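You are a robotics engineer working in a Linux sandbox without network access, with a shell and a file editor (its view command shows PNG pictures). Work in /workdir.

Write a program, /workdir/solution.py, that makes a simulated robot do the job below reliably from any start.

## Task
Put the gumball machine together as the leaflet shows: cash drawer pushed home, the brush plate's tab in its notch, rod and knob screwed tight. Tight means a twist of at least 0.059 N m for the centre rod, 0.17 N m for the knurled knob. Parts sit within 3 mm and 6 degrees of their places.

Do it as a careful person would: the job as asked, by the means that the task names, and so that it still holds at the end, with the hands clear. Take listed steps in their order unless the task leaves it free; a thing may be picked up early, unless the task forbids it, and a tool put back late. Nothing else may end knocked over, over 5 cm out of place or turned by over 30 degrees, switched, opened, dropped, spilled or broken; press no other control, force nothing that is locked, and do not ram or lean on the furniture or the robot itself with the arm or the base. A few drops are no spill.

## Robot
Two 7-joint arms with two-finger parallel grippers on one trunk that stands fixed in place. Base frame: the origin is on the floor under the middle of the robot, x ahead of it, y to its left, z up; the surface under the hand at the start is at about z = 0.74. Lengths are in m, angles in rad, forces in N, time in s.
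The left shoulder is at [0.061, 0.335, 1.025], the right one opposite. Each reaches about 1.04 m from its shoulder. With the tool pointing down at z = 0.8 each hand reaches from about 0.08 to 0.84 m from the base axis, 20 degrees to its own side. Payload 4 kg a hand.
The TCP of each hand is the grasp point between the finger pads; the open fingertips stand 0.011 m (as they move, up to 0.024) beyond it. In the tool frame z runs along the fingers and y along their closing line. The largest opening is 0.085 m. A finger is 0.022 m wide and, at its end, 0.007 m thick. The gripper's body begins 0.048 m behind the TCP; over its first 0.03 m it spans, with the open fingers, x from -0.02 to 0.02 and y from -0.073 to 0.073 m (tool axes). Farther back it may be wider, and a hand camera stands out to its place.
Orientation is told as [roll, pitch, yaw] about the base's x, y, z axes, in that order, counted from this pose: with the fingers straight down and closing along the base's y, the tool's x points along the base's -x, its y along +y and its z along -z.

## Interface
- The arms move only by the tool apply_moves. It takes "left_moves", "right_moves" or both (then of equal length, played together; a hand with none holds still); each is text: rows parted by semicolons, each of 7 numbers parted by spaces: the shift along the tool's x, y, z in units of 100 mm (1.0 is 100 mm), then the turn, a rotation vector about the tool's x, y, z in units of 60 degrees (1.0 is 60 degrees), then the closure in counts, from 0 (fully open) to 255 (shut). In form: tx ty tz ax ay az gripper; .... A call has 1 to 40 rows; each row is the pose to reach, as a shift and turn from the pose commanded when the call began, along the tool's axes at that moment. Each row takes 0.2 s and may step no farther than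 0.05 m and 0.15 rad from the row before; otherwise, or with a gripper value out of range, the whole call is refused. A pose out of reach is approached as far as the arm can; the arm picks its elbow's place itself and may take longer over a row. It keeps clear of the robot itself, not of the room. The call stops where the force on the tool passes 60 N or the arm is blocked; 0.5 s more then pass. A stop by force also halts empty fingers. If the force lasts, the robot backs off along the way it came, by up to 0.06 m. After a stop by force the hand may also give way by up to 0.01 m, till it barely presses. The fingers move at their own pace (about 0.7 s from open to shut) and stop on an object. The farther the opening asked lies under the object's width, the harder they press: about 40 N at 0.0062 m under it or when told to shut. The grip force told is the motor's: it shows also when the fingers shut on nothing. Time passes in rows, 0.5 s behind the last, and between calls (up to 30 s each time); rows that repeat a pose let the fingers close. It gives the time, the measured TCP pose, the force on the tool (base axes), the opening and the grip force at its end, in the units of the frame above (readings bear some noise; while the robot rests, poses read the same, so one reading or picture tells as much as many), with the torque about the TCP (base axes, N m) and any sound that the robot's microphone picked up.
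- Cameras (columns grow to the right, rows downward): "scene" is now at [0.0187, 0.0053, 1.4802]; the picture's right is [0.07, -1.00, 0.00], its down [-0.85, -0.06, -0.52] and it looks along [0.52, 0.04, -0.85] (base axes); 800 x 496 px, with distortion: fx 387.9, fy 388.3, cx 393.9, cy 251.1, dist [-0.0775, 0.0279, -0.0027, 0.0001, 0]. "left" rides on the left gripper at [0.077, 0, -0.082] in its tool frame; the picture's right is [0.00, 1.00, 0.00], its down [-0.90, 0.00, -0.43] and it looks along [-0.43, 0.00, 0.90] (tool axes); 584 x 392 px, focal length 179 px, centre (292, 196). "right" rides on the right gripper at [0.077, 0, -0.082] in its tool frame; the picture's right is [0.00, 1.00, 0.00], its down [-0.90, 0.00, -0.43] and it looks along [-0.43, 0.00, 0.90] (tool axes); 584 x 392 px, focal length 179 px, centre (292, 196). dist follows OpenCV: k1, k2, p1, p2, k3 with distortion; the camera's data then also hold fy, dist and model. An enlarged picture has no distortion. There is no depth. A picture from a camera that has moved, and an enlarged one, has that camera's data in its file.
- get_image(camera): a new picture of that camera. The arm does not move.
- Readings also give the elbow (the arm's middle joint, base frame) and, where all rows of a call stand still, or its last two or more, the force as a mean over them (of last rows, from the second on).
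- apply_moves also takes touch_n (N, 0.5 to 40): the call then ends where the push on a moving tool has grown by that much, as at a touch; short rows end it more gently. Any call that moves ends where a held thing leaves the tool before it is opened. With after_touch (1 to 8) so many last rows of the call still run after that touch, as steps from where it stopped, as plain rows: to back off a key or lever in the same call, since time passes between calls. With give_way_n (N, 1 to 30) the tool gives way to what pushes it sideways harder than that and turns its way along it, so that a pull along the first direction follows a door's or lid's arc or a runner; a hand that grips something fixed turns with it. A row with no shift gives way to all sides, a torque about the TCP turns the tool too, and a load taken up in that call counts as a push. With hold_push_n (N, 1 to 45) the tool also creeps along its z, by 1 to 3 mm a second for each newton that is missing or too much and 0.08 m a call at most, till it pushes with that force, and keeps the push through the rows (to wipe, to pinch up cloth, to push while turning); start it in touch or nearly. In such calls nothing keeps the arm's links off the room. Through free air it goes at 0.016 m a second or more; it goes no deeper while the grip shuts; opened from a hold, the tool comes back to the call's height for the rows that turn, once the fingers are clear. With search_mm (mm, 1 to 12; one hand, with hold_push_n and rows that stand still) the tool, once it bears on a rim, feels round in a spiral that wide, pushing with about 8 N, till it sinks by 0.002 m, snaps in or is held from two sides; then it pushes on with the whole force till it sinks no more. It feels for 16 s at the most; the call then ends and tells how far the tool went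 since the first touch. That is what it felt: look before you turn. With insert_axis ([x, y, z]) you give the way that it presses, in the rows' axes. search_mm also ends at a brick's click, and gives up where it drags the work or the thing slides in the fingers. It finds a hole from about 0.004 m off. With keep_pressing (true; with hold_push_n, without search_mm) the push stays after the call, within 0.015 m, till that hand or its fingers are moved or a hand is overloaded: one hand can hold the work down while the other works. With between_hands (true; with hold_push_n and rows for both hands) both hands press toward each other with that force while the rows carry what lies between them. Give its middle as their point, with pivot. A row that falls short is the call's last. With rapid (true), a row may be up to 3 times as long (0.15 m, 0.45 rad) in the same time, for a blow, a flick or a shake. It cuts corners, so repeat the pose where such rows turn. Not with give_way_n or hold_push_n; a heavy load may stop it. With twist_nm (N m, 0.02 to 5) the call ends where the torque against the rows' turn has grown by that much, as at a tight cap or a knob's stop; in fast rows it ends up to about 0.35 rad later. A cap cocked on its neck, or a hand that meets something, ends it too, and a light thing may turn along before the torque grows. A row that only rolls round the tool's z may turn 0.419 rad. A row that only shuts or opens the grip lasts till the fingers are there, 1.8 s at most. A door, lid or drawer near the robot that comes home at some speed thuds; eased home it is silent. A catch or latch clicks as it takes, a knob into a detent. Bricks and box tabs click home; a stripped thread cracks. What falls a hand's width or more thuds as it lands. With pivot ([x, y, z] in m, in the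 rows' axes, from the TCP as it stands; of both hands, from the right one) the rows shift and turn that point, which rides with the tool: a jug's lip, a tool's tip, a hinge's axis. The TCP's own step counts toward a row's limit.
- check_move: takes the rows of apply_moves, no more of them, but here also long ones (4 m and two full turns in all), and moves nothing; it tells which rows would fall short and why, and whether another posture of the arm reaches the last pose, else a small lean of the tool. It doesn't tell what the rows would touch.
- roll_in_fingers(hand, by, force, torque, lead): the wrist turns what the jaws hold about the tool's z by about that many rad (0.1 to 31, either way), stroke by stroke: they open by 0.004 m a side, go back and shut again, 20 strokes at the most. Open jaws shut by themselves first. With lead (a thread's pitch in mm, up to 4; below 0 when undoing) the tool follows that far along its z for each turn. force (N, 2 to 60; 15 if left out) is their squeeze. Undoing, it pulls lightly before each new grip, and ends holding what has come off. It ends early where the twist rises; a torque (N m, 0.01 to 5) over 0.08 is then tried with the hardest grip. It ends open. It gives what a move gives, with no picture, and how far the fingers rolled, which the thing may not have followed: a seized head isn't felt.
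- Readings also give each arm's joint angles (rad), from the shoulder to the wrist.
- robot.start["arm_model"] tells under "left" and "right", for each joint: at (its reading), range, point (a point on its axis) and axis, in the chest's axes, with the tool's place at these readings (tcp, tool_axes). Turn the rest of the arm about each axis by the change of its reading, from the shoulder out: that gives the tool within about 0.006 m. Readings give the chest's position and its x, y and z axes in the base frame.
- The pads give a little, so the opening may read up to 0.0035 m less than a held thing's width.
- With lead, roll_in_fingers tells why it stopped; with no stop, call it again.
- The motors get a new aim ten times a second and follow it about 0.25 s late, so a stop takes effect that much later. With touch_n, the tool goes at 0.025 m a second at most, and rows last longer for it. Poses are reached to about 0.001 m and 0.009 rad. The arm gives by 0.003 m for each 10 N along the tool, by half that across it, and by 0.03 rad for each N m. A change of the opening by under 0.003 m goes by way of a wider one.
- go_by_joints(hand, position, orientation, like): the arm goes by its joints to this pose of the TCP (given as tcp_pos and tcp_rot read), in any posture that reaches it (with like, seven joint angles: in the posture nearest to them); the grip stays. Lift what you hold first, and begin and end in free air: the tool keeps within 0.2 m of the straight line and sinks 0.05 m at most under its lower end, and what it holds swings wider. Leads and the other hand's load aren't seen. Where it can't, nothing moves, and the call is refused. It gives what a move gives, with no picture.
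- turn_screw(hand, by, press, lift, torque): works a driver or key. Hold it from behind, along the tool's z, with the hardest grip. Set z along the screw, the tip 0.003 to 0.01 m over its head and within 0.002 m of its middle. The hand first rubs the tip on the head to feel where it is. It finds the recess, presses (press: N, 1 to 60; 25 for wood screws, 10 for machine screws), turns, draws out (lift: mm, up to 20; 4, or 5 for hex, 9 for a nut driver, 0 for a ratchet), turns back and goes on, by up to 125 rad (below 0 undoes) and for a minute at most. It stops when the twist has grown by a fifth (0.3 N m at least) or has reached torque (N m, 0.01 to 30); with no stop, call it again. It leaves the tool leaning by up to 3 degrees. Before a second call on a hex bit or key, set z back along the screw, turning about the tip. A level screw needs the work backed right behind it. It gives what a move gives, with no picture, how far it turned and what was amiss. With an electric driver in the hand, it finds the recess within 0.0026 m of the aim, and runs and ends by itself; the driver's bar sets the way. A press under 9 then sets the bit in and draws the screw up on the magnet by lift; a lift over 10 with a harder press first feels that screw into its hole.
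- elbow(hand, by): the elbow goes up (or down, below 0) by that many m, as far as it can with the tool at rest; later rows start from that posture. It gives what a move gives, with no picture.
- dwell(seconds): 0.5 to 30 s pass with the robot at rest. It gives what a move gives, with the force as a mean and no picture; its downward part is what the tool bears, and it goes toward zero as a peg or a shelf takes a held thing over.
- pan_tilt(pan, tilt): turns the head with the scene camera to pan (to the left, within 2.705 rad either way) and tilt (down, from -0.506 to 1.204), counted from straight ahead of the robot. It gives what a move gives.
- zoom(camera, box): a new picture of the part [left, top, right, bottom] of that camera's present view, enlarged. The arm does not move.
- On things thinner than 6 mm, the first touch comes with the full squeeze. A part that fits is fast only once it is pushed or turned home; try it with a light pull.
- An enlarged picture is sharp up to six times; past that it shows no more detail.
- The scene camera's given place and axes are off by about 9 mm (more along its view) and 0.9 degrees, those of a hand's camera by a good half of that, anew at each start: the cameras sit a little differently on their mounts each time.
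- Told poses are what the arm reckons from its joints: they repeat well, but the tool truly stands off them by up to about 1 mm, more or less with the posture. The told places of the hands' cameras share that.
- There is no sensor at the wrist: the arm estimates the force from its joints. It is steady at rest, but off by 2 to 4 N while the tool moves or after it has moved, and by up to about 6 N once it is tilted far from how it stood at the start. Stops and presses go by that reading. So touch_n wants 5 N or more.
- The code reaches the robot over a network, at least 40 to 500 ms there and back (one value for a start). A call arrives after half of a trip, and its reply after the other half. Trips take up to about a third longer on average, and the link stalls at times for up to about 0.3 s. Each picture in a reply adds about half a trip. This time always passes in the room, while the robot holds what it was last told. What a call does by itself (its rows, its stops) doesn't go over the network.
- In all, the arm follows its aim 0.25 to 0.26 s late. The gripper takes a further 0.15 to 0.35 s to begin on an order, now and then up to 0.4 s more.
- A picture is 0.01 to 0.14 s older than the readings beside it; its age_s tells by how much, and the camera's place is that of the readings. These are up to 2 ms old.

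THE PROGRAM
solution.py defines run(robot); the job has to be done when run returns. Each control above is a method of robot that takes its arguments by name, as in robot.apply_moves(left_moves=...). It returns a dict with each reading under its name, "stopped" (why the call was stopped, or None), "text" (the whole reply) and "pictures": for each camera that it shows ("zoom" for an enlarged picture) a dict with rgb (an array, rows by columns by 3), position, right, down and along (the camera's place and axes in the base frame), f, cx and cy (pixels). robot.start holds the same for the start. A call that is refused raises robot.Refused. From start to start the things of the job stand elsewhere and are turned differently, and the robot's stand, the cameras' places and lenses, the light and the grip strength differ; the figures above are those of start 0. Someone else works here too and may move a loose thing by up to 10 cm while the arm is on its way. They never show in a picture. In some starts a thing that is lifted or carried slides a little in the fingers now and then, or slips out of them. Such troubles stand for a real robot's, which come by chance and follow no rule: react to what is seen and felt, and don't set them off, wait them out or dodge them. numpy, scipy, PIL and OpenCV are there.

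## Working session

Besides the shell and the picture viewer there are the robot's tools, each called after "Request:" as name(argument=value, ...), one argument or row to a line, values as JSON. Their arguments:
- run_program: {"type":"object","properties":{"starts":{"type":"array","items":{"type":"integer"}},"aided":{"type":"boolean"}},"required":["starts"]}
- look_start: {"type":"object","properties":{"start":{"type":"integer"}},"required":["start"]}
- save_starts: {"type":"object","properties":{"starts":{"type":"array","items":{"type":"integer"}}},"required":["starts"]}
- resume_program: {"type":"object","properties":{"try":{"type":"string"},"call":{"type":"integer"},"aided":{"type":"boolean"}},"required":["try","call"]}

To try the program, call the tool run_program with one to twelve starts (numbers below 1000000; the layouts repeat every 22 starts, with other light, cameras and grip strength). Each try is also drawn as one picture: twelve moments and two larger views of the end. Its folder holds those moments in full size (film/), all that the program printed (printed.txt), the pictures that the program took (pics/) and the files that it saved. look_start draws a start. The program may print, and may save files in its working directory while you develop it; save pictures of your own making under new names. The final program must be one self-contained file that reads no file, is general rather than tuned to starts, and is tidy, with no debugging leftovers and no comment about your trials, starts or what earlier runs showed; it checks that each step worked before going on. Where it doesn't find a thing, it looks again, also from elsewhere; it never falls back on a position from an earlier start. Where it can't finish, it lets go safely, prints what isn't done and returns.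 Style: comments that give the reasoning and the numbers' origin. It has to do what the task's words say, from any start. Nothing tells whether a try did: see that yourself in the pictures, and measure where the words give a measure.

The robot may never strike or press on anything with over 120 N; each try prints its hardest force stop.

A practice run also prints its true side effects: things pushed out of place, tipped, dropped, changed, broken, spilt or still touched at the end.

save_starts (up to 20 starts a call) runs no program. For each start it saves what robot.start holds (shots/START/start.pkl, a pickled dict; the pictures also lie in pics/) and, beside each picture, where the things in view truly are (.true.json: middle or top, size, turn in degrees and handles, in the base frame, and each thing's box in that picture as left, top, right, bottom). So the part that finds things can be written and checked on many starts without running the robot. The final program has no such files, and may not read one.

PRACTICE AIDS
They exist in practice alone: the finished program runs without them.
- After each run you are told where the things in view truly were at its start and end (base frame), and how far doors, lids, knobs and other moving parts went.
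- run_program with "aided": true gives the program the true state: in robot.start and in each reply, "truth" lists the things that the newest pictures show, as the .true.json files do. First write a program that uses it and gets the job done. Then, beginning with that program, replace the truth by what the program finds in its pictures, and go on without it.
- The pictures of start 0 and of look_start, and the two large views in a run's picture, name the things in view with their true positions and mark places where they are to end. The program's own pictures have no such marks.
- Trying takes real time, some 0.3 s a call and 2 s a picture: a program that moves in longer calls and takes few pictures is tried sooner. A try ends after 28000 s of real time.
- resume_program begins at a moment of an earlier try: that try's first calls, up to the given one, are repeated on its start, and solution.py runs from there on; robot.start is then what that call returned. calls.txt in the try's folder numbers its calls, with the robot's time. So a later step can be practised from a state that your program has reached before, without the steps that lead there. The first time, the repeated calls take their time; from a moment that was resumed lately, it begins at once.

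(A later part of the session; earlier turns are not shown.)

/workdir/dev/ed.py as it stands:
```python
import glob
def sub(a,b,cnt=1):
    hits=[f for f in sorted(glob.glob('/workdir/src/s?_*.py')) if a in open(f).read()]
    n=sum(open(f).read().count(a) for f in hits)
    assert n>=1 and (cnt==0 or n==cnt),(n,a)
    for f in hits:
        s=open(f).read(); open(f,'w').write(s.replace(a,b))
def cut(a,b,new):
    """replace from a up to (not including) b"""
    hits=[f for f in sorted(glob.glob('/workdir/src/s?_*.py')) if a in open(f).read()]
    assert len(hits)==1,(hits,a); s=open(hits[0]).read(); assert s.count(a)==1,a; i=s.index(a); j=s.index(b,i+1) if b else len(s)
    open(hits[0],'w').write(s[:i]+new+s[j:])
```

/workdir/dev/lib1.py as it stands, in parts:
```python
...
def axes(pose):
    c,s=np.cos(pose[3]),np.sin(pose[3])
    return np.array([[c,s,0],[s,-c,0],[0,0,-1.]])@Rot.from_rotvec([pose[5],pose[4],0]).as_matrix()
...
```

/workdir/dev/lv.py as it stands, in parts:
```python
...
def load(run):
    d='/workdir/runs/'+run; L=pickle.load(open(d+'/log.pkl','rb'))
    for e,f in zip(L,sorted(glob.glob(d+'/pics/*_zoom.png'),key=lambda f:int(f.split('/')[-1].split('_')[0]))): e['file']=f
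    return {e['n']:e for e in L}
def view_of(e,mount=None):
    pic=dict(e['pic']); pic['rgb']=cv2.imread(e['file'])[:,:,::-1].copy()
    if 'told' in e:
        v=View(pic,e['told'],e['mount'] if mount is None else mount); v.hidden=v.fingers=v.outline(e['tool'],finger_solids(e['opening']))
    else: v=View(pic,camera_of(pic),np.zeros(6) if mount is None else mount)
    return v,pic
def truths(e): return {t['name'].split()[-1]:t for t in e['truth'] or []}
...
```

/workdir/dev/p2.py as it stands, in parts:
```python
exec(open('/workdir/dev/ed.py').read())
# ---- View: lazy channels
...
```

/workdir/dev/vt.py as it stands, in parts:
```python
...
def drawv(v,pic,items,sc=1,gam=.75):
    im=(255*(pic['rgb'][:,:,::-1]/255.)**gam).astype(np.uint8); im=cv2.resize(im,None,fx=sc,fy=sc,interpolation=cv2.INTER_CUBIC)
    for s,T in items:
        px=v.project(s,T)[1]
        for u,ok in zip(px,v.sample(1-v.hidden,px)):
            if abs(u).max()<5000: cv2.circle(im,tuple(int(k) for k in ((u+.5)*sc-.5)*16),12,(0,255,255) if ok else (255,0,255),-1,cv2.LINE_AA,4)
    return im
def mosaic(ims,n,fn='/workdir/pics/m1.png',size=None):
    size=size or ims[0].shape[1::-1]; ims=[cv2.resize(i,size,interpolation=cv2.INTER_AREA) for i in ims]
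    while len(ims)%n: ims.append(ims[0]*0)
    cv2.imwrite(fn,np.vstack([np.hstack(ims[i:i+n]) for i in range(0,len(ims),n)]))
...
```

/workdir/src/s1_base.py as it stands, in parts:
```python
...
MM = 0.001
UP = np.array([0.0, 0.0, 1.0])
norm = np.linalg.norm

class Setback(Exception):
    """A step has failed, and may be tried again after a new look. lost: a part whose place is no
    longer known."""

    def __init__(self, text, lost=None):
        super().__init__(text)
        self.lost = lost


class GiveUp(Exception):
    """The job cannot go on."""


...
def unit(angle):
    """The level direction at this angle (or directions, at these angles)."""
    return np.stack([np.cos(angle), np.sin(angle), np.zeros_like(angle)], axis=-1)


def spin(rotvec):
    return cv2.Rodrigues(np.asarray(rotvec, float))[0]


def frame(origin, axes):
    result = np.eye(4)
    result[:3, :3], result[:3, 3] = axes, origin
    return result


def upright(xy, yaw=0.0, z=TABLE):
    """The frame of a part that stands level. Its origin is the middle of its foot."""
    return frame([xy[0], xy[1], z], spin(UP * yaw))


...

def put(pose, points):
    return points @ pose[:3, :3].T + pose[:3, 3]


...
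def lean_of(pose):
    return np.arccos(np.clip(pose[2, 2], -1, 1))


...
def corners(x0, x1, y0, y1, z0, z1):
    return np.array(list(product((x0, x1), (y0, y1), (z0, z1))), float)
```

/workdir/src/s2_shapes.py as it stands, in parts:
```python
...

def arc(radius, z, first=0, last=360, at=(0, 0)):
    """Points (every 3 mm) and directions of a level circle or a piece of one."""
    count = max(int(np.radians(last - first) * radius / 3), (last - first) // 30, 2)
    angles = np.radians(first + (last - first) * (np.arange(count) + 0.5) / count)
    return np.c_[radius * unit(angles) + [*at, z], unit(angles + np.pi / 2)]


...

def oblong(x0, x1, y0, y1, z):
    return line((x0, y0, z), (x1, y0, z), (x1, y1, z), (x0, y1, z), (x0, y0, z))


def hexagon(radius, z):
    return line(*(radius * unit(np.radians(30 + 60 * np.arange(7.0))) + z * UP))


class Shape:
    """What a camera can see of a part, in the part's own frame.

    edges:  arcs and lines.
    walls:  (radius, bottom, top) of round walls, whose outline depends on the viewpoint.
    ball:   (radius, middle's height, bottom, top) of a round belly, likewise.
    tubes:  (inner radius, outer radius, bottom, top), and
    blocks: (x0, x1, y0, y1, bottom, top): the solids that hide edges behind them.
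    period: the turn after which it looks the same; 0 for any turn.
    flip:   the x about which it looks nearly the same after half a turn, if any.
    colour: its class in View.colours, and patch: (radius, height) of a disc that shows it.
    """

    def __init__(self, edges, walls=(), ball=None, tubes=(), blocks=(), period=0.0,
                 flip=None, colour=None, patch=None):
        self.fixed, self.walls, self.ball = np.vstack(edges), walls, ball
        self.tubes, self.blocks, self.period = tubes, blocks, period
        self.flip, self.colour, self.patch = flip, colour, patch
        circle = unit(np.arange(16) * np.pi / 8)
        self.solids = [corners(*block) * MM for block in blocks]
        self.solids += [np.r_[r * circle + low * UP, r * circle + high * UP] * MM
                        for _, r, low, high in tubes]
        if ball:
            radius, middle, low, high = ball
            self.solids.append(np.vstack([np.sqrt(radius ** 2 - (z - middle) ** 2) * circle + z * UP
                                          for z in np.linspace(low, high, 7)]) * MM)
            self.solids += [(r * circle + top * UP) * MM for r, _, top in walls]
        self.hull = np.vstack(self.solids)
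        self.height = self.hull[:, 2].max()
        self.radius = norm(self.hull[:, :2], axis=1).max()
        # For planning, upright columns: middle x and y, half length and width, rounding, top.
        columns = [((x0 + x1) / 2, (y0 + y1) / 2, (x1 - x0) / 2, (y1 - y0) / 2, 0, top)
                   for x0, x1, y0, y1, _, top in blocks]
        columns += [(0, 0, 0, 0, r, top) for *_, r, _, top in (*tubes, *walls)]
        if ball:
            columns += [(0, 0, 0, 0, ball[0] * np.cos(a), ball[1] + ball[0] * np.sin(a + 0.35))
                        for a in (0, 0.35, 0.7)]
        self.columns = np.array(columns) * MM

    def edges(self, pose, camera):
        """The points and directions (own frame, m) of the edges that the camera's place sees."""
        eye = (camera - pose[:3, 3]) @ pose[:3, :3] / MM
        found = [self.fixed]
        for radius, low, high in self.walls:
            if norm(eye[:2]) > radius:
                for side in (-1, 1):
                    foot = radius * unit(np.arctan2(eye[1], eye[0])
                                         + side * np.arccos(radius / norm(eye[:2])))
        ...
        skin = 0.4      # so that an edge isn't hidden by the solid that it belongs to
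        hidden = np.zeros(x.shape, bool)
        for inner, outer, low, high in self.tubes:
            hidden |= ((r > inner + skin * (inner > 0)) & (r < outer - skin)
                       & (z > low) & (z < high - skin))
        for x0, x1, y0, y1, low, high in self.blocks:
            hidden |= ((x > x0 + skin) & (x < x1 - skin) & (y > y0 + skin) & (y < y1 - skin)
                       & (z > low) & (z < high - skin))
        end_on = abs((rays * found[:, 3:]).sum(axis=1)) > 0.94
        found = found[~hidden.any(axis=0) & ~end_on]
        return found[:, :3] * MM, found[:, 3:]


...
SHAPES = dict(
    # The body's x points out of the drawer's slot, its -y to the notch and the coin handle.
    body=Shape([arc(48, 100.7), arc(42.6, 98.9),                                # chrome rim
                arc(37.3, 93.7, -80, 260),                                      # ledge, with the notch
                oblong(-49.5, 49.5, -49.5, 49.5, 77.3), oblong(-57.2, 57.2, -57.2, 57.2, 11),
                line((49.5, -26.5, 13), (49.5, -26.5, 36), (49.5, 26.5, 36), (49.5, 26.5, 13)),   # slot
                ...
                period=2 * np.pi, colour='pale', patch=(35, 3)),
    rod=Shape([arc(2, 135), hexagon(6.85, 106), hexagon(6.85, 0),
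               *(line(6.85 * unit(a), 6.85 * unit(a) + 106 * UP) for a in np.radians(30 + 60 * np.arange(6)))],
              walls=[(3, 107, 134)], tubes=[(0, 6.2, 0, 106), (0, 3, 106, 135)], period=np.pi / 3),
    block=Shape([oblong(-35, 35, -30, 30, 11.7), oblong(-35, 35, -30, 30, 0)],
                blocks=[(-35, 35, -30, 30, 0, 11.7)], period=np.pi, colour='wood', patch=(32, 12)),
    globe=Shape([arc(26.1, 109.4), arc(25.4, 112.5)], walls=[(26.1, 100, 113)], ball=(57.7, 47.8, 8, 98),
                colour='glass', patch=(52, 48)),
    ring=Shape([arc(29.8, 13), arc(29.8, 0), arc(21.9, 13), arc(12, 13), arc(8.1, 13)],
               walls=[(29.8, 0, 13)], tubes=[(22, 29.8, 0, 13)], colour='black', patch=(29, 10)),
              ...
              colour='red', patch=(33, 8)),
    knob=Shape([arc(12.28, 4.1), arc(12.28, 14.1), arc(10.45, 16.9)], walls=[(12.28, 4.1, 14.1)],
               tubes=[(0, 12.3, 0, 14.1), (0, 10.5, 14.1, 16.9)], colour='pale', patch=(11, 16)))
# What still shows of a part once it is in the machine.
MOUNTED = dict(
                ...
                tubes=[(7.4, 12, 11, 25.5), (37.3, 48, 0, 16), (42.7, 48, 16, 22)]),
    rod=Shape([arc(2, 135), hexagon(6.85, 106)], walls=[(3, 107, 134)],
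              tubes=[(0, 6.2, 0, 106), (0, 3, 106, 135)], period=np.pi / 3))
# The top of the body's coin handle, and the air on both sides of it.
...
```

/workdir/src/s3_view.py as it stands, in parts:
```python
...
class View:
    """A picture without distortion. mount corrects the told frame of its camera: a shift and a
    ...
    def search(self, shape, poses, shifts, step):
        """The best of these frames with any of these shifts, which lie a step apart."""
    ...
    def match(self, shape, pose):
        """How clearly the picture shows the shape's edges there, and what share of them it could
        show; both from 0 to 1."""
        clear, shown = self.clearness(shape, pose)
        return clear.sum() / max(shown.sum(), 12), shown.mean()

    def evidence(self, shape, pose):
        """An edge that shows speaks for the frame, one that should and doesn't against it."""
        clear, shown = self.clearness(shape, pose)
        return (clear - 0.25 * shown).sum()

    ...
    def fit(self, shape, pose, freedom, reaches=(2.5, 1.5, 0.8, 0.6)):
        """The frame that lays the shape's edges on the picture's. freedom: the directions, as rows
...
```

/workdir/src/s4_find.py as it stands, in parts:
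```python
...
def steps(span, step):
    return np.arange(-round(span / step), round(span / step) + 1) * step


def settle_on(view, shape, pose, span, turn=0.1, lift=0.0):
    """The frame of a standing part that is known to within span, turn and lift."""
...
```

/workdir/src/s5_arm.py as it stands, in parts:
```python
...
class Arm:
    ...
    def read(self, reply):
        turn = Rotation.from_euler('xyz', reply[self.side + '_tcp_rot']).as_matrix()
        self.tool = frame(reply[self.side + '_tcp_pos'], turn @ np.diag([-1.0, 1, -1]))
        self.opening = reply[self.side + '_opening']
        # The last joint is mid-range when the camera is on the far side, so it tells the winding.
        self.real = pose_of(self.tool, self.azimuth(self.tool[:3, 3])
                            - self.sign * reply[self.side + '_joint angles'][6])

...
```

Request:
run_program(
  starts=[22,23,29,32],
  aided=true,
)

```text
start 22: the program ran to its end; ended at 274 s after 119 calls; force stops 0; side effects: none; picture: runs/024_start22/film.png
truly, at the start (base frame, m): gumball machine body middle [0.649, 0.014, 0.797], turned 161.0 degrees; cash drawer middle [0.473, -0.191, 0.752], turned -130.0 degrees; dispensing wheel middle [0.516, 0.016, 0.753], turned -88.0 degrees; brush plate middle [0.476, 0.242, 0.747], turned 79.0 degrees; machine globe middle [0.61, 0.256, 0.796], turned 8.0 degrees; top ring middle [0.412, 0.029, 0.746], turned -136.0 degrees; machine lid middle [0.542, -0.306, 0.753], turned -93.0 degrees; centre rod middle [0.658, -0.124, 0.819], turned -93.0 degrees; knurled knob middle [0.751, -0.27, 0.749], turned 4.0 degrees; peg block middle [0.658, -0.124, 0.753], turned -93.0 degrees; gumball refill carton middle [0.88, -0.315,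 0.89], turned -91.0 degrees
truly, at the end (base frame, m): gumball machine body middle [0.649, 0.014, 0.797], turned 161.0 degrees; cash drawer middle [0.475, -0.188, 0.752], turned -129.0 degrees; dispensing wheel middle [0.516, 0.016, 0.753], turned -88.0 degrees; brush plate middle [0.476, 0.242, 0.747], turned 79.0 degrees; machine globe middle [0.607, 0.243, 0.796], turned 3.0 degrees; top ring middle [0.436, 0.026, 0.746], turned -146.0 degrees; machine lid middle [0.526, -0.299, 0.753], turned -76.0 degrees; centre rod middle [0.646, -0.109, 0.819], turned -84.0 degrees; knurled knob middle [0.724, -0.224, 0.749], turned 179.0 degrees; gumball refill carton middle [0.88, -0.315, 0.89], turned -91.0 degrees; toffee carton middle [0.88, 0.425, 0.89], turned -93.0 degrees
[12 35s]   MOVED knob [29. 76.  0.] yaw -2.0 tilt 0
[24 65s]   MOVED knob [ 0.  0. 36.] yaw 0.0 tilt 0
[25 66s]   MOVED knob [  0.   1. 145.] yaw 0.0 tilt 0
[26 68s]   MOVED knob [ -14.   11. -181.] yaw 16.0 tilt 0
[29 74s] DROP knob 0.2 landed [-14.  12.   0.] tilt 0 yaw 18.0 [0.74, 0.758]
[35 88s]   MOVED knob [ 0.  0. 35.] yaw 0.0 tilt 0
[36 90s]   MOVED knob [  0.   0. 105.] yaw 0.0 tilt 0
[37 92s]   MOVED knob [   2.  -54. -140.] yaw 121.0 tilt 0
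[40 98s] DROP knob 0.16 landed [  2. -54.   0.] tilt 0 yaw 139.0 [0.74, 0.758]
[47 117s]   MOVED knob [ 0.  0. 35.] yaw 0.0 tilt 0
[48 119s]   MOVED knob [-25.  -5. 185.] yaw 0.0 tilt 0
[49 121s]   MOVED knob [ -19.   17. -220.] yaw 39.0 tilt 0
[53 133s] DROP knob 0.24 landed [-44.  12.   0.] tilt 0 yaw 179.0 [0.74, 0.758]
[59 145s]   MOVED rod [ 0.  0. 36.] yaw 0.0 tilt 0
[60 146s]   MOVED rod [-1.  0. 24.] yaw 0.0 tilt 0
[61 148s]   MOVED rod [-14.  16. -59.] yaw 9.0 tilt 3
[62 150s]   MOVED rod [ 3. -1. -1.] yaw 0.0 tilt 0
[64 155s] DROP rod 0.08 landed [-12.  15.   0.] tilt 0 yaw -84.0 [0.752, 0.887]
[70 169s]   MOVED ring [ 0.  0. 34.] yaw 0.0 tilt 0
[71 171s]   MOVED ring [  0.   1. 145.] yaw 0.0 tilt 0
[72 173s]   MOVED ring [  12.   -1. -180.] yaw -3.0 tilt 0
[75 180s] DROP ring 0.2 landed [12.  0.  0.] tilt 0 yaw -139.0 [0.74, 0.753]
[81 194s]   MOVED ring [ 0.  0. 35.] yaw 0.0 tilt 0
[82 196s]   MOVED ring [  0.   0. 184.] yaw 0.0 tilt 0
[83 198s]   MOVED ring [  12.   -3. -220.] yaw -7.0 tilt 0
[86 205s] DROP ring 0.24 landed [12. -3.  0.] tilt 0 yaw -146.0 [0.74, 0.753]
[92 221s]   MOVED lid [ 0.  0. 36.] yaw 0.0 tilt 0
[93 223s]   MOVED lid [  0.   0. 165.] yaw 0.0 tilt 0
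[94 224s]   MOVED lid [ -16.    7. -201.] yaw 16.0 tilt 0
[97 230s] DROP lid 0.22 landed [-16.   7.   0.] tilt 0 yaw -76.0 [0.74, 0.766]
[103 243s]   MOVED drawer [ 0. -1. 35.] yaw 0.0 tilt 0
[104 244s]   MOVED drawer [ 0.  0. 26.] yaw 0.0 tilt 0
[105 246s]   MOVED drawer [  2.   4. -61.] yaw 1.0 tilt 0
[108 253s] DROP drawer 0.08 landed [2. 3. 0.] tilt 0 yaw -129.0 [0.74, 0.765]
[114 265s]   MOVED globe [ 0. -1. 36.] yaw 0.0 tilt 0
[115 267s]   MOVED globe [  0.   0. 124.] yaw 0.0 tilt 0
[116 269s]   MOVED globe [  -3.  -13. -160.] yaw -5.0 tilt 0
[119 274s] DROP globe 0.18 landed [ -3. -13.   0.] tilt 0 yaw 3.0 [0.74, 0.853]
[119 274s] END real 347s cpu 2s

start 23: the program ran to its end; ended at 259 s after 120 calls; force stops 0; side effects: none; picture: runs/024_start23/film.png
truly, at the start (base frame, m): gumball machine body middle [0.656, 0.186, 0.797], turned 36.0 degrees; cash drawer middle [0.794, -0.173, 0.752], turned 28.0 degrees; dispensing wheel middle [0.82, 0.109, 0.753], turned -153.0 degrees; brush plate middle [0.539, 0.417, 0.747], turned -106.0 degrees; machine globe middle [0.704, 0.433, 0.796], turned -161.0 degrees; top ring middle [0.494, -0.059, 0.746], turned -124.0 degrees; machine lid middle [0.564, -0.193, 0.753], turned 100.0 degrees; centre rod middle [0.658, -0.033, 0.819], turned -120.0 degrees; knurled knob middle [0.496, -0.136, 0.749], turned 2.0 degrees; peg block middle [0.658, -0.033, 0.753], turned -120.0 degrees
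truly, at the end (base frame, m): gumball machine body middle [0.656, 0.186, 0.797], turned 36.0 degrees; cash drawer middle [0.793, -0.161, 0.752], turned 29.0 degrees; dispensing wheel middle [0.82, 0.109, 0.753], turned -153.0 degrees; brush plate middle [0.539, 0.417, 0.747], turned -106.0 degrees; machine globe middle [0.695, 0.476, 0.793], turned 152.0 degrees; top ring middle [0.483, -0.086, 0.746], turned -129.0 degrees; machine lid middle [0.561, -0.168, 0.753], turned 90.0 degrees; centre rod middle [0.644, -0.027, 0.819], turned -110.0 degrees; knurled knob middle [0.572, -0.109, 0.749], turned 126.0 degrees; gumball refill carton middle [0.93, -0.265, 0.89], turned -91.0 degrees
d [ 9. 17.  0.] tilt 0 yaw 46.0 [0.74, 0.758]
[35 81s]   MOVED knob [ 1.  0. 35.] yaw 0.0 tilt 1
[36 82s]   MOVED knob [ -1.   0. 106.] yaw 0.0 tilt 1
[37 84s]   MOVED knob [  59.   -7. -141.] yaw 80.0 tilt 179
[40 91s] DROP knob 0.16 landed [59. -7.  0.] tilt 180 yaw 126.0 [0.74, 0.758]
[43 98s]   view {'name': 'knurled knob', 'centre': [0.572, -0.109, 0.749], 'size': [0.025, 0.025, 0.018], 'yaw': 126.0, 'tilt': 180, 'foot_top_z': [0.74, 0.758]}
[47 109s]   view {'name': 'knurled knob', 'centre': [0.572, -0.109, 0.749], 'size': [0.025, 0.025, 0.018], 'yaw': 126.0, 'tilt': 180, 'foot_top_z': [0.74, 0.758]}
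[53 120s]   MOVED rod [ 0.  0. 35.] yaw 0.0 tilt 0
[54 121s]   MOVED rod [ 0.  0. 26.] yaw 0.0 tilt 0
[55 122s]   MOVED rod [-12.   5. -61.] yaw 10.0 tilt 0
[58 129s] DROP rod 0.08 landed [-14.   6.   0.] tilt 0 yaw -110.0 [0.752, 0.887]
[64 144s]   MOVED ring [ 0.  0. 36.] yaw 0.0 tilt 0
[65 145s]   MOVED ring [ -1.   1. 144.] yaw 0.0 tilt 0
[66 147s]   MOVED ring [ -24.  -38. -180.] yaw 1.0 tilt 0
[69 154s] DROP ring 0.2 landed [-24. -37.   0.] tilt 0 yaw -122.0 [0.74, 0.753]
[75 168s]   MOVED ring [ 0.  0. 35.] yaw 0.0 tilt 0
[76 170s]   MOVED ring [  0.   0. 185.] yaw 0.0 tilt 0
[77 172s]   MOVED ring [  12.    9. -221.] yaw -7.0 tilt 0
[80 179s] DROP ring 0.24 landed [13.  9.  0.] tilt 0 yaw -129.0 [0.74, 0.753]
[86 191s]   MOVED lid [ 0.  1. 35.] yaw 0.0 tilt 0
[87 193s]   MOVED lid [  0.  -1. 165.] yaw 0.0 tilt 0
[88 195s]   MOVED lid [  -3.   25. -200.] yaw -10.0 tilt 0
[91 201s] DROP lid 0.22 landed [-3. 25.  0.] tilt 0 yaw 90.0 [0.74, 0.766]
[97 214s]   MOVED drawer [-1.  0. 34.] yaw 0.0 tilt 0
[98 215s]   MOVED drawer [ 1.  0. 25.] yaw 0.0 tilt 0
[99 217s]   MOVED drawer [ -1.  12. -60.] yaw 0.0 tilt 0
[102 224s] DROP drawer 0.08 landed [-1. 12.  0.] tilt 0 yaw 29.0 [0.74, 0.765]
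[108 236s]   MOVED globe [ 0.  0. 34.] yaw 0.0 tilt 1
[109 238s]   MOVED globe [ -2.  -1. 125.] yaw 0.0 tilt 1
[110 240s]   MOVED globe [ -12.   37. -162.] yaw 316.0 tilt 119
[111 242s]   MOVED globe [ 5.  6. -1.] yaw -3.0 tilt 124
[113 244s] DROP globe 0.18 landed [-9. 43. -3.] tilt 124 yaw 152.0 [0.698, 0.888]
[116 250s]   view {'name': 'machine globe', 'centre': [0.695, 0.476, 0.793], 'size': [0.115, 0.112, 0.113], 'yaw': 152.0, 'tilt': 124, 'foot_top_z': [0.698, 0.888]}
[119 254s]   view {'name': 'machine globe', 'centre': [0.695, 0.476, 0.793], 'size': [0.115, 0.112, 0.113], 'yaw': 152.0, 'tilt': 124, 'foot_top_z': [0.698, 0.888]}
[120 259s] END real 332s cpu 3s

start 29: the program ran to its end; ended at 17 s after 7 calls; force stops 0; side effects: none; picture: runs/024_start29/film.png
truly, at the start (base frame, m): gumball machine body middle [0.684, 0.108, 0.797], turned -165.0 degrees; cash drawer middle [0.526, -0.26, 0.752], turned -168.0 degrees; dispensing wheel middle [0.573, 0.243, 0.753], turned -96.0 degrees; brush plate middle [0.759, 0.365, 0.747], turned -161.0 degrees; machine globe middle [0.842, 0.196, 0.796], turned 93.0 degrees; top ring middle [0.501, 0.073, 0.746], turned -71.0 degrees; machine lid middle [0.676, -0.243, 0.753], turned -135.0 degrees; centre rod middle [0.821, -0.032, 0.819], turned -101.0 degrees; knurled knob middle [0.577, -0.04, 0.749], turned -1.0 degrees
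truly, at the end (base frame, m): gumball machine body middle [0.684, 0.108, 0.797], turned -165.0 degrees; cash drawer middle [0.526, -0.26, 0.752], turned -168.0 degrees; dispensing wheel middle [0.573, 0.243, 0.753], turned -96.0 degrees; brush plate middle [0.759, 0.365, 0.747], turned -161.0 degrees; machine globe middle [0.842, 0.196, 0.796], turned 93.0 degrees; top ring middle [0.501, 0.073, 0.746], turned -71.0 degrees; machine lid middle [0.676, -0.243, 0.753], turned -135.0 degrees; centre rod middle [0.821, -0.032, 0.819], turned -101.0 degrees; knurled knob middle [0.577, -0.04, 0.749], turned -1.0 degrees; gumball refill carton middle [0.93, -0.265, 0.89], turned -91.0 degrees
Traceback (most recent call last):
  File "solution.py", line 1958, in run
    try: f(robot)
         ~^^^^^^^
  File "solution.py", line 1971, in run
    v=job.scene_view(); truth(); job.scene_error=0.015; job.chart(v)
                        ~~~~~^^
  File "solution.py", line 1970, in truth
    job.things['block']=upright(job.things['block'][:2,3],yaw_of(job.things['block']))
                                ~~~~~~~~~~^^^^^^^^^
KeyError: 'block'

[7 16s] END real 18s cpu 1s

start 32: the program ran to its end; ended at 143 s after 67 calls; force stops 0; side effects: none; picture: runs/024_start32/film.png
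truly, at the start (base frame, m): gumball machine body middle [0.661, -0.055, 0.797], turned 38.0 degrees; cash drawer middle [0.445, -0.314, 0.752], turned 66.0 degrees; dispensing wheel middle [0.68, 0.111, 0.753], turned 69.0 degrees; brush plate middle [0.832, 0.214, 0.747], turned 22.0 degrees; machine globe middle [0.914, -0.014, 0.796], turned 120.0 degrees; top ring middle [0.745, -0.201, 0.746], turned -24.0 degrees; machine lid middle [0.534, -0.129, 0.753], turned 52.0 degrees; centre rod middle [0.567, -0.257, 0.819], turned -100.0 degrees; knurled knob middle [0.585, 0.027, 0.749], turned 91.0 degrees; peg block middle [0.567, -0.257, 0.753], turned -100.0 degrees; gumball refill carton middle [0.612, -0.562, 0.89], turned -136.0 degrees; gumball refill carton middle [0.612, -0.562, 0.79], turned -132.0 degrees
truly, at the end (base frame, m): gumball machine body middle [0.661, -0.055, 0.797], turned 38.0 degrees; cash drawer middle [0.444, -0.313, 0.752], turned 66.0 degrees; dispensing wheel middle [0.68, 0.111, 0.753], turned 69.0 degrees; brush plate middle [0.832, 0.214, 0.747], turned 22.0 degrees; machine globe middle [0.914, -0.014, 0.796], turned 120.0 degrees; top ring middle [0.67, -0.204, 0.746], turned -9.0 degrees; machine lid middle [0.542, -0.126, 0.753], turned 61.0 degrees; centre rod middle [0.565, -0.244, 0.819], turned -100.0 degrees; knurled knob middle [0.535, 0.03, 0.749], turned 54.0 degrees; gumball refill carton middle [0.612, -0.562, 0.89], turned -136.0 degrees
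[13 29s]   MOVED knob [-50.   4.   1.] yaw -36.0 tilt 178
[14 29s]   ! apply_moves stopped in row 1 (right hand): the held thing left the tool; the commanded pose is now the measured one []
[14 29s] setback knob the right arm was stopped: stopped in row 1 (right hand): the held thing left the tool; the commanded pose is now the measured one
[20 42s]   MOVED rod [ 1.  0. 35.] yaw 0.0 tilt 0
[21 42s]   MOVED rod [ 0.  0. 25.] yaw 0.0 tilt 0
[22 44s]   MOVED rod [ -3.  13. -60.] yaw 0.0 tilt 0
[25 50s] DROP rod 0.08 landed [-2. 13.  0.] tilt 0 yaw -100.0 [0.752, 0.887]
[32 67s]   MOVED ring [ 0.  0. 35.] yaw 0.0 tilt 0
[33 68s]   MOVED ring [-15.  -3. 145.] yaw 0.0 tilt 0
[34 70s]   MOVED ring [ -52.  -18. -180.] yaw 13.0 tilt 0
[37 79s] DROP ring 0.2 landed [-67. -21.   0.] tilt 0 yaw -11.0 [0.74, 0.753]
[43 93s]   MOVED ring [ 0.  0. 35.] yaw 0.0 tilt 0
[44 94s]   MOVED ring [  1.   0. 184.] yaw 0.0 tilt 0
[45 96s]   MOVED ring [  -9.   17. -220.] yaw 2.0 tilt 0
[48 103s] DROP ring 0.24 landed [-8. 18.  0.] tilt 0 yaw -9.0 [0.74, 0.753]
[54 116s]   MOVED lid [-1.  0. 35.] yaw 0.0 tilt 0
[55 117s]   MOVED lid [  0.   1. 164.] yaw 0.0 tilt 0
[56 119s]   MOVED lid [  10.    3. -199.] yaw 9.0 tilt 0
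[59 125s] DROP lid 0.22 landed [8. 3. 0.] tilt 0 yaw 61.0 [0.74, 0.766]
[66 138s]   ! apply_moves stopped in row 1 (right hand): the held thing left the tool; the commanded pose is now the measured one []
[66 138s] setback drawer the right arm was stopped: stopped in row 1 (right hand): the held thing left the tool; the commanded pose is now the measured one
[67 143s] END real 147s cpu 2s
```

```bash
cd /workdir; cat > dev/v2.py <<'E'
exec(open('/workdir/dev/lv.py').read())
L=load('024_start23'); print([(n,e['cam']) for n,e in L.items()])
ims=[cv2.imread(L[n]['file']) for n in (43,47,116,119,40,113)]
mosaic(ims,2,size=(800,520))
E
python3 dev/v2.py; grep -h 'calibrated\|scene \[' runs/02[01]*/printed.txt | cut -c1-80; grep -c . runs/02[01]*/printed.txt
```

```text
[(7, 'scene'), (18, 'scene'), (29, 'scene'), (40, 'scene'), (43, 'left'), (47, 'right'), (58, 'scene'), (69, 'scene'), (80, 'scene'), (91, 'scene'), (102, 'scene'), (113, 'scene'), (116, 'left'), (119, 'left')]
[61 171s] calibrated left [ 1.5  1.7 -0.7 -0.9  7.9  2.1]
[84 244s] calibrated right [-1.5  0.1 -3.1 -4.2  3.6  1. ]
[86 253s] scene [ -4.5  -4.5   7.4 -13.  -17.9   2.1] | body [-0.7  0.3  0. ] y9
[63 146s] calibrated left [ 3.2  0.8 -4.7 15.1  0.9 -3.7]
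[86 206s] calibrated right [ 0.6  1.   9.7  1.3 -0.5 -8.4]
[88 212s] scene [ 1.4  2.2 19.6 -0.5 12.3  0.2] | body [ 0.2 -0.1  0. ] y-0.1 ro
[64 162s] calibrated left [-1.8  0.5  0.1 -3.7  2.2  5.3]
[84 213s] calibrated right [ 0.5  1.2 16.2  2.6 -5.  -5.2]
[86 220s] scene [ 5.6  1.1  8.  -6.6  9.6 17.6] | body [-0.5  0.5  0. ] y-0.1 ro
[66 157s] calibrated left [ 2.5  0.6 -4.9  2.9  5.7 -6.7]
[86 210s] calibrated right [ 1.6 -4.3 -0.2  5.  -2.1  5.3]
[88 218s] scene [ 1.  -6.   9.3  8.1  9.   0.6] | body [-0.5  0.4  0. ] y0.1 rod
[56 131s] calibrated left [ 3.4  5.6 -1.5 -5.2 -3.5 14.7]
[79 198s] calibrated right [ 0.5  0.6 -5.3 -7.6 -2.  -3.4]
[81 205s] scene [ 6.9  3.7 -0.5  2.6  6.1 -6.4] | body [-0.2  0.1  0. ] y-0.0 ro
[55 133s] calibrated left [-2.2 -0.5  9.9 -5.6 -2.3  3.7]
[78 197s] calibrated right [  0.3  -1.7  -1.3 -19.2  -3.1   4.2]
[80 204s] scene [ 9.3  5.7 11.1 -4.3  9.   0.2] | body [ 1.  -0.6  0. ] y-0.1 ro
[58 127s] calibrated left [-4.4  6.4 -1.9 -0.7 -1.3 -7.2]
[78 179s] calibrated right [ -6.9   5.2  -3.8  -1.9   5.5 -10.4]
[80 186s] scene [ 5.2  4.4 -5.1 -0.5 -9.5  8.8] | body [0.5 0.6 0. ] y-0.0 rod [
[87 204s] calibrated left [ 5.5  1.7 10.2  5.7  5.2 -5.8]
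[107 259s] calibrated right [-1.2 -2.7  5.7  7.9  2.4 -1.8]
[109 266s] scene [-1.4 -2.5 14.1 -0.1  1.9 -1.3] | body [0.4 0.4 0. ] y-0.2 rod 
runs/020_start0/printed.txt:71
runs/020_start1/printed.txt:53
runs/020_start10/printed.txt:46
runs/020_start7/printed.txt:101
runs/021_start22/printed.txt:104
runs/021_start23/printed.txt:120
runs/021_start29/printed.txt:138
runs/021_start32/printed.txt:172
```

View /workdir/pics/m1.png

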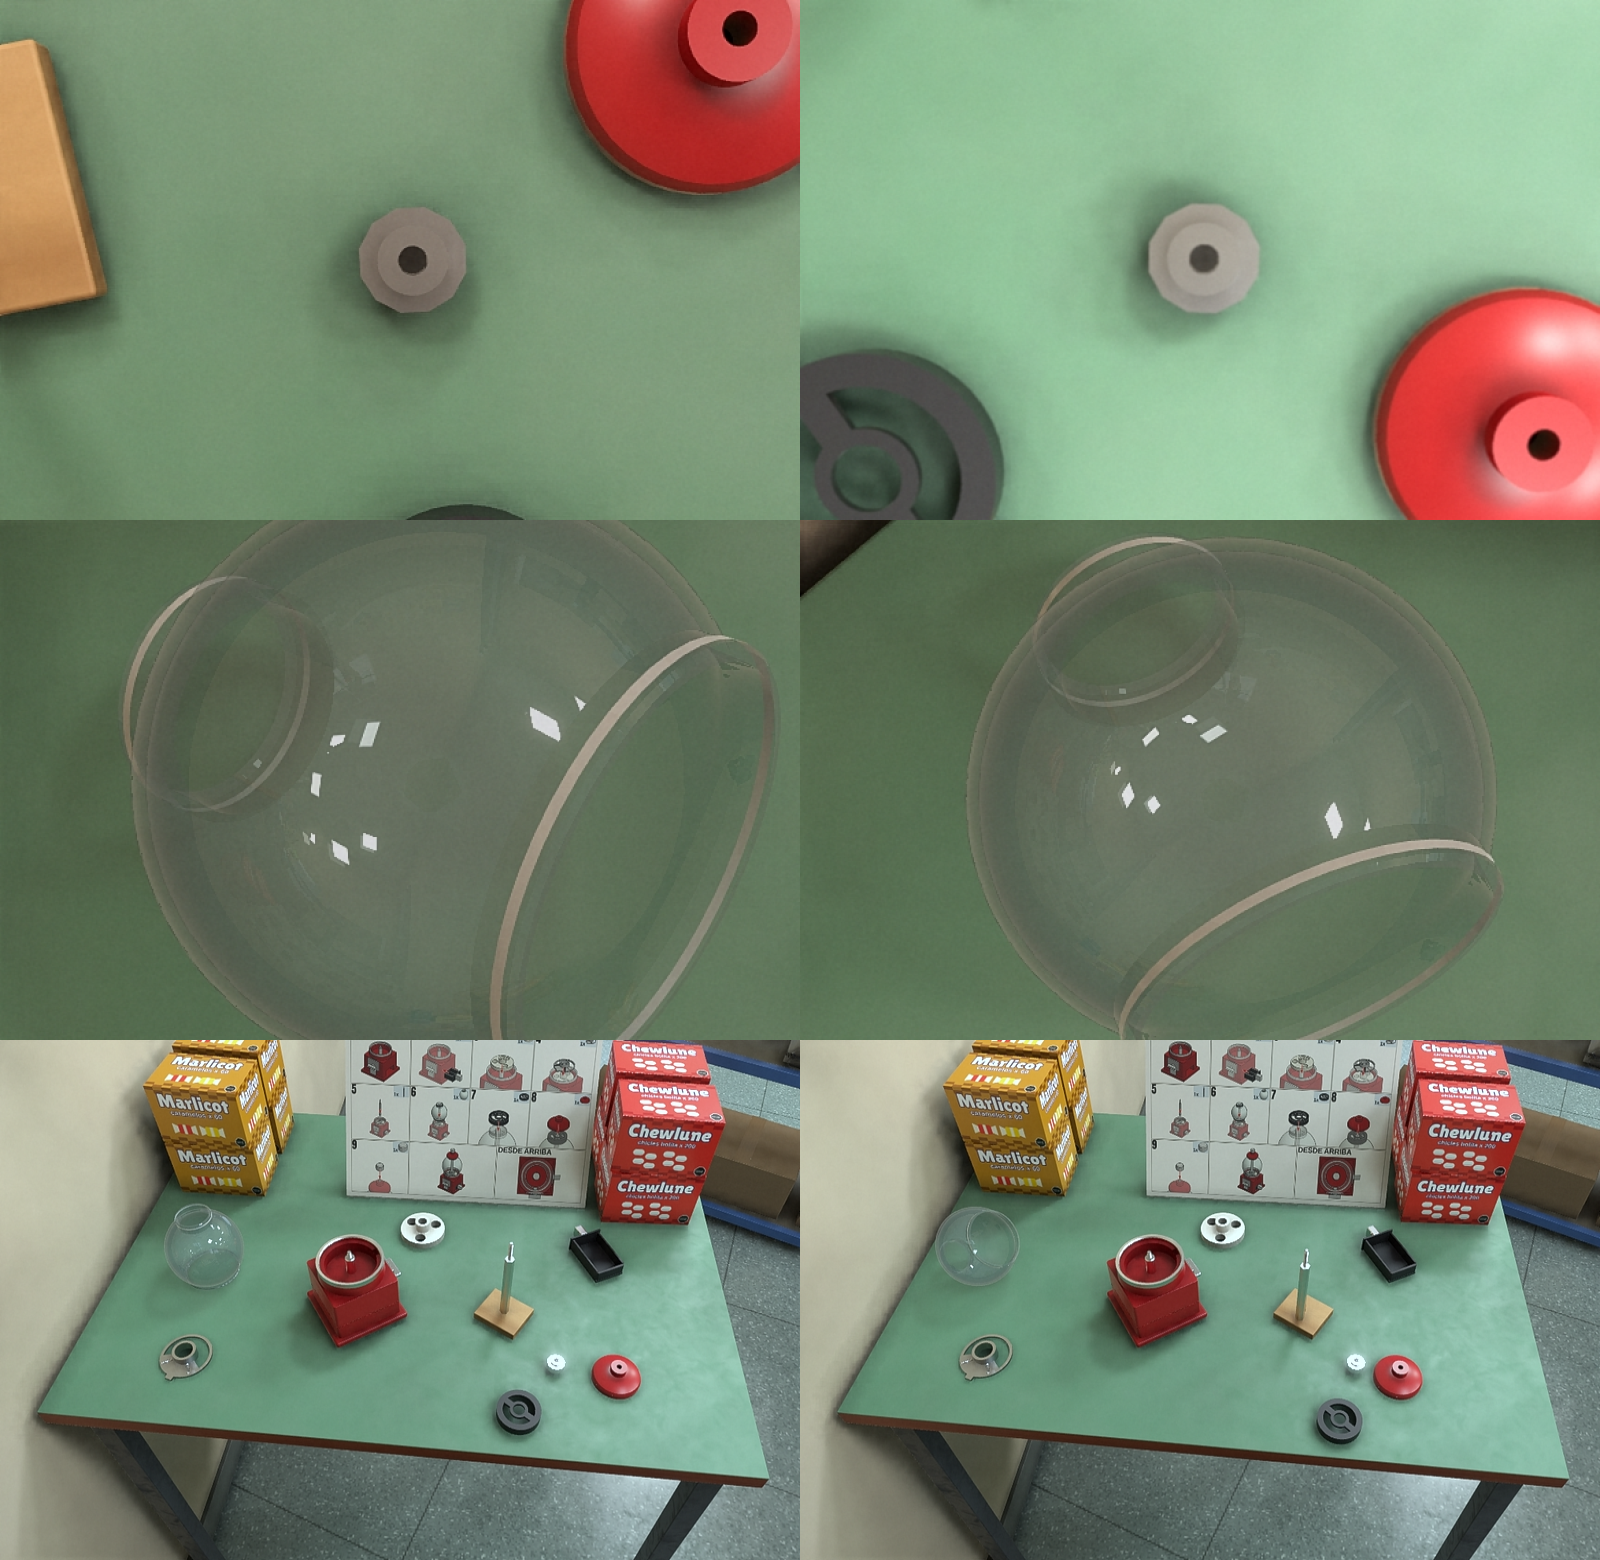

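```bash
cd /workdir; cp -r src dev/src_021; cat > /tmp/e1.py <<'E'
exec(open('/workdir/dev/ed.py').read())
# ---- base
cut('class Setback(Exception):','class GiveUp','''class Setback(Exception):
    """A step has failed, and may be tried again after a new look. lost: a thing whose place is no
    longer known. dropped: its last frame, if it may have fallen or tipped from there."""

    def __init__(self, text, lost=None, dropped=None):
        super().__init__(text)
        self.lost, self.dropped = lost, dropped


''')
sub('''def put(pose, points):''','''def turned(pose, point, rotvec):
    """The frame, turned about this point."""
    return frame(point, spin(rotvec)) @ frame(-point, np.eye(3)) @ pose


def put(pose, points):''')
# ---- shapes
cut('def arc(radius','def oblong','''def arc(radius, z, first=0, last=360, step=3):
    """Points and directions of a level circle or a piece of one."""
    count = max(int(np.radians(last - first) * radius / step), (last - first) // 30, 2)
    angles = np.radians(first + (last - first) * (np.arange(count) + 0.5) / count)
    return np.c_[radius * unit(angles) + z * UP, unit(angles + np.pi / 2)]


def line(*stops, step=3):
    """Points and directions of straight edges from stop to stop."""
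    pieces = []
    for a, b in zip(np.array(stops, float), np.array(stops[1:], float)):
        count = max(2, int(norm(b - a) / step))
        along = (np.arange(count)[:, None] + 1) / (count + 1)
        pieces.append(np.c_[a + (b - a) * along, np.tile((b - a) / norm(b - a), (count, 1))])
    return np.vstack(pieces)


''')
sub('''np.arange(7.0))) + z * UP))''','''np.arange(7.0))) + z * UP), step=1.5)''')
cut('''    colour: its class in View.colours''','''        self.hull = np.vstack''','''    colour: its class in View.colours, and patch: (radius, height) of a disc that shows it.
    falls:  the leans in which it may come to lie after a fall, and can be stood up from.
    faint:  how clearly its edges show, if less than those of the others.
    """

    def __init__(self, edges, walls=(), ball=None, tubes=(), blocks=(), period=0.0,
                 flip=None, colour=None, patch=None, falls=(), faint=1.0):
        self.fixed, self.walls, self.ball = np.vstack(edges), walls, ball
        self.tubes, self.blocks, self.period = tubes, blocks, period
        self.flip, self.colour, self.patch, self.faint = flip, colour, patch, faint
        circle = unit(np.arange(16) * np.pi / 8)
        self.solids = [corners(*block) * MM for block in blocks]
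        self.solids += [np.r_[r * circle + low * UP, r * circle + high * UP] * MM
                        for *_, r, low, high in (*tubes, *walls * bool(ball))]
        if ball:
            radius, middle, low, high = ball
            self.solids.append(np.vstack([np.sqrt(radius ** 2 - (z - middle) ** 2) * circle + z * UP
                                          for z in np.linspace(low, high, 10)]) * MM)
''')
sub('''        # For planning, upright columns''','''        self.middle = self.height / 2 * UP
        self.rests = [self.laid(spin([0, lean, 0])) for lean in (0, *falls)]
        # For planning, upright columns''')
sub('''    def edges(self, pose, camera):''','''    def laid(self, axes):
        """The part's frame when it rests with these axes on the ground, its middle over the origin."""
        return frame(-axes @ self.middle * [1, 1, 0] - (self.hull @ axes[2]).min() * UP, axes)

    def edges(self, pose, camera):''')
sub('''        end_on = abs((rays * found[:, 3:]).sum(axis=1)) > 0.94
        found = found[~hidden.any(axis=0) & ~end_on]
''','''        # An edge seen nearly end on is short in the picture, so its points are thinned out.
        crowded = np.arange(len(found)) * 0.618 % 1 > 1.5 * norm(np.cross(rays, found[:, 3:]), axis=1)
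        found = found[~hidden.any(axis=0) & ~crowded]
''')
cut('''    rod=Shape([arc(2, 135), hexagon(6.85, 106), hexagon(6.85, 0),''','''    block=Shape(''','''    rod=Shape([arc(2, 135, step=0.6), hexagon(6.85, 106), hexagon(6.85, 0),
               *(line(6.85 * unit(a), 6.85 * unit(a) + 106 * UP, step=4) for a in np.radians(30 + 60 * np.arange(6)))],
              walls=[(3, 107, 134)], tubes=[(0, 6.1, 0, 106), (0, 3, 106, 135)],
              period=np.pi / 3, colour='other', patch=(30, 60), falls=[np.pi / 2]),
''')
sub('''    rod=Shape([arc(2, 135), hexagon(6.85, 106)], walls=[(3, 107, 134)],
              tubes=[(0, 6.2, 0, 106), (0, 3, 106, 135)], period=np.pi / 3))''','''    rod=Shape([arc(2, 135, step=0.6), hexagon(6.85, 106)], walls=[(3, 107, 134)],
              tubes=[(0, 6.1, 0, 106), (0, 3, 106, 135)], period=np.pi / 3))''')
cut('''    globe=Shape([arc(26.1''','''    ring=Shape(''','''    # A globe that has tipped over rests on its belly and the rim of its neck.
    globe=Shape([arc(26.1, 109.4), arc(25.4, 112.5), arc(41.5, 0), arc(41.5, 3)],
                walls=[(41.5, 0, 8), (26.1, 100, 113)], ball=(57.7, 47.8, 8, 98),
                colour='glass', patch=(52, 48), falls=[2.16], faint=0.8),
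''')
cut('''    knob=Shape([arc(12.28''','''# What still shows''','''    knob=Shape([arc(12.28, 4.1), arc(12.28, 14.1), arc(10.45, 16.9), arc(7.6, 0), arc(3.1, 0, step=1)],
               walls=[(12.28, 4.1, 14.1)], tubes=[(0, 7.6, 0, 4.6), (0, 12.3, 4.1, 14.1), (0, 10.5, 13.6, 17.3)],
               colour='pale', patch=(11, 16), falls=[np.pi / 2, np.pi]))
''')
E
python3 /tmp/e1.py; cat > dev/v3.py <<'E'
exec(open('/workdir/dev/lv.py').read())
from scipy.optimize import minimize
L=load('024_start23')
M=dict(left=np.array([-2.2,-0.5,9.9,-5.6,-2.3,3.7])*MM,right=np.array([0.3,-1.7,-1.3,-19.2,-3.1,4.2])*MM)
ims=[]
def prof(v,T,rs,zs):
    out=np.zeros((len(zs),len(rs)))
    for i,z in enumerate(zs):
        for j,r in enumerate(rs):
            s=Shape([arc(r,z,step=1)],tubes=[(0,.1,0,1)])
            out[i,j]=v.match(s,T)[0]
    return out
for n in (43,47):
    e=L[n]; v,pic=view_of(e,M[e['cam']]); S=SHAPES['knob']
    T=upright(truths(e)['knob']['centre'])@S.rests[2]
    T=settle_on(v,S,T,.004); print(T[:3,3],v.match(S,T), v.evidence(S,T))
    U=settle_on(v,S,upright(T[:2,3]),.004); print('standing',v.match(S,U),v.evidence(S,U))
    rs=np.arange(2.6,13,.2); print(dict(zip(rs.round(1).tolist(),prof(v,T,rs,[0])[0].round(2).tolist())))
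    ims.append(drawv(v,pic,[(S,T)],2))
for n in (116,119):
    e=L[n]; v,pic=view_of(e,M[e['cam']]); S=SHAPES['globe']
    c=truths(e)['globe']['centre']
    Ts=[upright(c,y)@S.rests[1] for y in np.arange(0,6.28,.05)]
    T=v.search(S,Ts,np.array(list(product(steps(.012,.003),steps(.012,.003),[0]))),.003)
    T=v.fit(S,T,np.eye(6)); print(T[:3,3],lean_of(T),v.match(S,T))
    print(prof(v,T,np.arange(38,44,.5),np.arange(-2,9,1.)).round(2))
    ims.append(drawv(v,pic,[(S,T)],2))
mosaic(ims,2,size=(876,588))
E
python3 dev/v3.py
```

```text
[ 0.573 -0.109  0.757] (np.float64(0.711815604466564), np.float64(1.0)) 32.32709231265948
standing (np.float64(0.5625762717470001), np.float64(1.0)) 17.816847489579008
{2.6: 0.27, 2.8: 0.48, 3.0: 0.79, 3.2: 0.95, 3.4: 0.78, 3.6: 0.56, 3.8: 0.27, 4.0: 0.13, 4.2: 0.07, 4.4: 0.02, 4.6: -0.01, 4.8: -0.03, 5.0: -0.02, 5.2: -0.01, 5.4: 0.01, 5.6: 0.0, 5.8: 0.0, 6.0: 0.0, 6.2: 0.01, 6.4: 0.0, 6.6: 0.01, 6.8: 0.01, 7.0: 0.03, 7.2: 0.05, 7.4: 0.11, 7.6: 0.22, 7.8: 0.39, 8.0: 0.5, 8.2: 0.42, 8.4: 0.25, 8.6: 0.08, 8.8: 0.03, 9.0: 0.04, 9.2: 0.09, 9.4: 0.15, 9.6: 0.17, 9.8: 0.17, 10.0: 0.17, 10.2: 0.16, 10.4: 0.14, 10.6: 0.12, 10.8: 0.08, 11.0: 0.09, 11.2: 0.13, 11.4: 0.23, 11.6: 0.37, 11.8: 0.63, 12.0: 0.8, 12.2: 0.87, 12.4: 0.76, 12.6: 0.51, 12.8: 0.35}
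[ 0.573 -0.109  0.757] (np.float64(0.7383347349324872), np.float64(1.0)) 34.67176618020659
standing (np.float64(0.5854357956856295), np.float64(1.0)) 19.45527614976651
{2.6: 0.46, 2.8: 0.75, 3.0: 0.93, 3.2: 0.94, 3.4: 0.69, 3.6: 0.48, 3.8: 0.27, 4.0: 0.16, 4.2: 0.09, 4.4: 0.04, 4.6: 0.02, 4.8: 0.01, 5.0: 0.01, 5.2: 0.01, 5.4: -0.0, 5.6: -0.0, 5.8: 0.0, 6.0: 0.01, 6.2: 0.01, 6.4: 0.01, 6.6: 0.01, 6.8: 0.02, 7.0: 0.04, 7.2: 0.09, 7.4: 0.17, 7.6: 0.32, 7.8: 0.45, 8.0: 0.5, 8.2: 0.41, 8.4: 0.24, 8.6: 0.09, 8.8: 0.03, 9.0: 0.06, 9.2: 0.13, 9.4: 0.19, 9.6: 0.21, 9.8: 0.21, 10.0: 0.2, 10.2: 0.18, 10.4: 0.15, 10.6: 0.12, 10.8: 0.11, 11.0: 0.1, 11.2: 0.15, 11.4: 0.23, 11.6: 0.37, 11.8: 0.58, 12.0: 0.79, 12.2: 0.9, 12.4: 0.83, 12.6: 0.63, 12.8: 0.43}
[0.687 0.432 0.825] 2.1796682722627185 (np.float64(0.47095584095435217), np.float64(0.8100558659217877))
[[ 0.28  0.3   0.31  0.34  0.35  0.29  0.19  0.13  0.11  0.1   0.05  0.03]
 [ 0.42  0.42  0.35  0.28  0.33  0.39  0.36  0.26  0.21  0.16  0.12  0.11]
 [ 0.45  0.52  0.48  0.41  0.33  0.28  0.22  0.23  0.26  0.35  0.5   0.51]
 [ 0.2   0.12  0.12  0.12  0.18  0.39  0.64  0.82  0.73  0.51  0.31  0.24]
 [ 0.3   0.41  0.56  0.63  0.58  0.42  0.25  0.07  0.14  0.35  0.57  0.69]
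 [ 0.25  0.23  0.22  0.23  0.29  0.39  0.62  0.82  0.75  0.45  0.21  0.09]
 [ 0.08  0.1   0.17  0.26  0.31  0.28  0.19  0.14  0.16  0.22  0.33  0.4 ]
 [ 0.29  0.28  0.2   0.15  0.09  0.05  0.02 -0.01  0.    0.01  0.04  0.1 ]
 [ 0.22  0.19  0.17  0.14  0.09  0.04  0.02 -0.01  0.03  0.09  0.1   0.05]
 [ 0.08  0.08  0.05  0.06  0.06  0.11  0.18  0.22  0.17  0.07  0.01 -0.03]
 [ 0.05  0.05  0.07  0.09  0.11  0.08  0.06  0.04  0.01  0.01  0.04  0.06]]
[0.687 0.432 0.825] 2.1784403095090337 (np.float64(0.4595914143192193), np.float64(0.8802228412256268))
[[ 0.14  0.17  0.24  0.34  0.39  0.33  0.22  0.17  0.15  0.11  0.07  0.04]
 [ 0.4   0.47  0.41  0.31  0.28  0.29  0.23  0.15  0.13  0.12  0.11  0.15]
 [ 0.45  0.45  0.39  0.31  0.24  0.21  0.21  0.22  0.3   0.43  0.52  0.46]
 [ 0.15  0.1   0.13  0.17  0.24  0.38  0.61  0.81  0.77  0.49  0.28  0.24]
 [ 0.28  0.34  0.46  0.55  0.53  0.43  0.32  0.13  0.13  0.46  0.72  0.74]
 [ 0.31  0.32  0.34  0.36  0.37  0.45  0.59  0.72  0.71  0.44  0.17  0.06]
 [ 0.09  0.14  0.21  0.32  0.39  0.4   0.35  0.28  0.29  0.32  0.33  0.32]
 [ 0.3   0.31  0.26  0.22  0.15  0.09  0.05  0.03  0.04  0.06  0.11  0.17]
 [ 0.24  0.19  0.17  0.12  0.08  0.03  0.01  0.    0.06  0.14  0.15  0.07]
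 [ 0.1   0.11  0.1   0.09  0.09  0.11  0.16  0.19  0.16  0.06 -0.01 -0.04]
 [ 0.05  0.05  0.09  0.12  0.12  0.11  0.06  0.03  0.02 -0.    0.02  0.02]]
```

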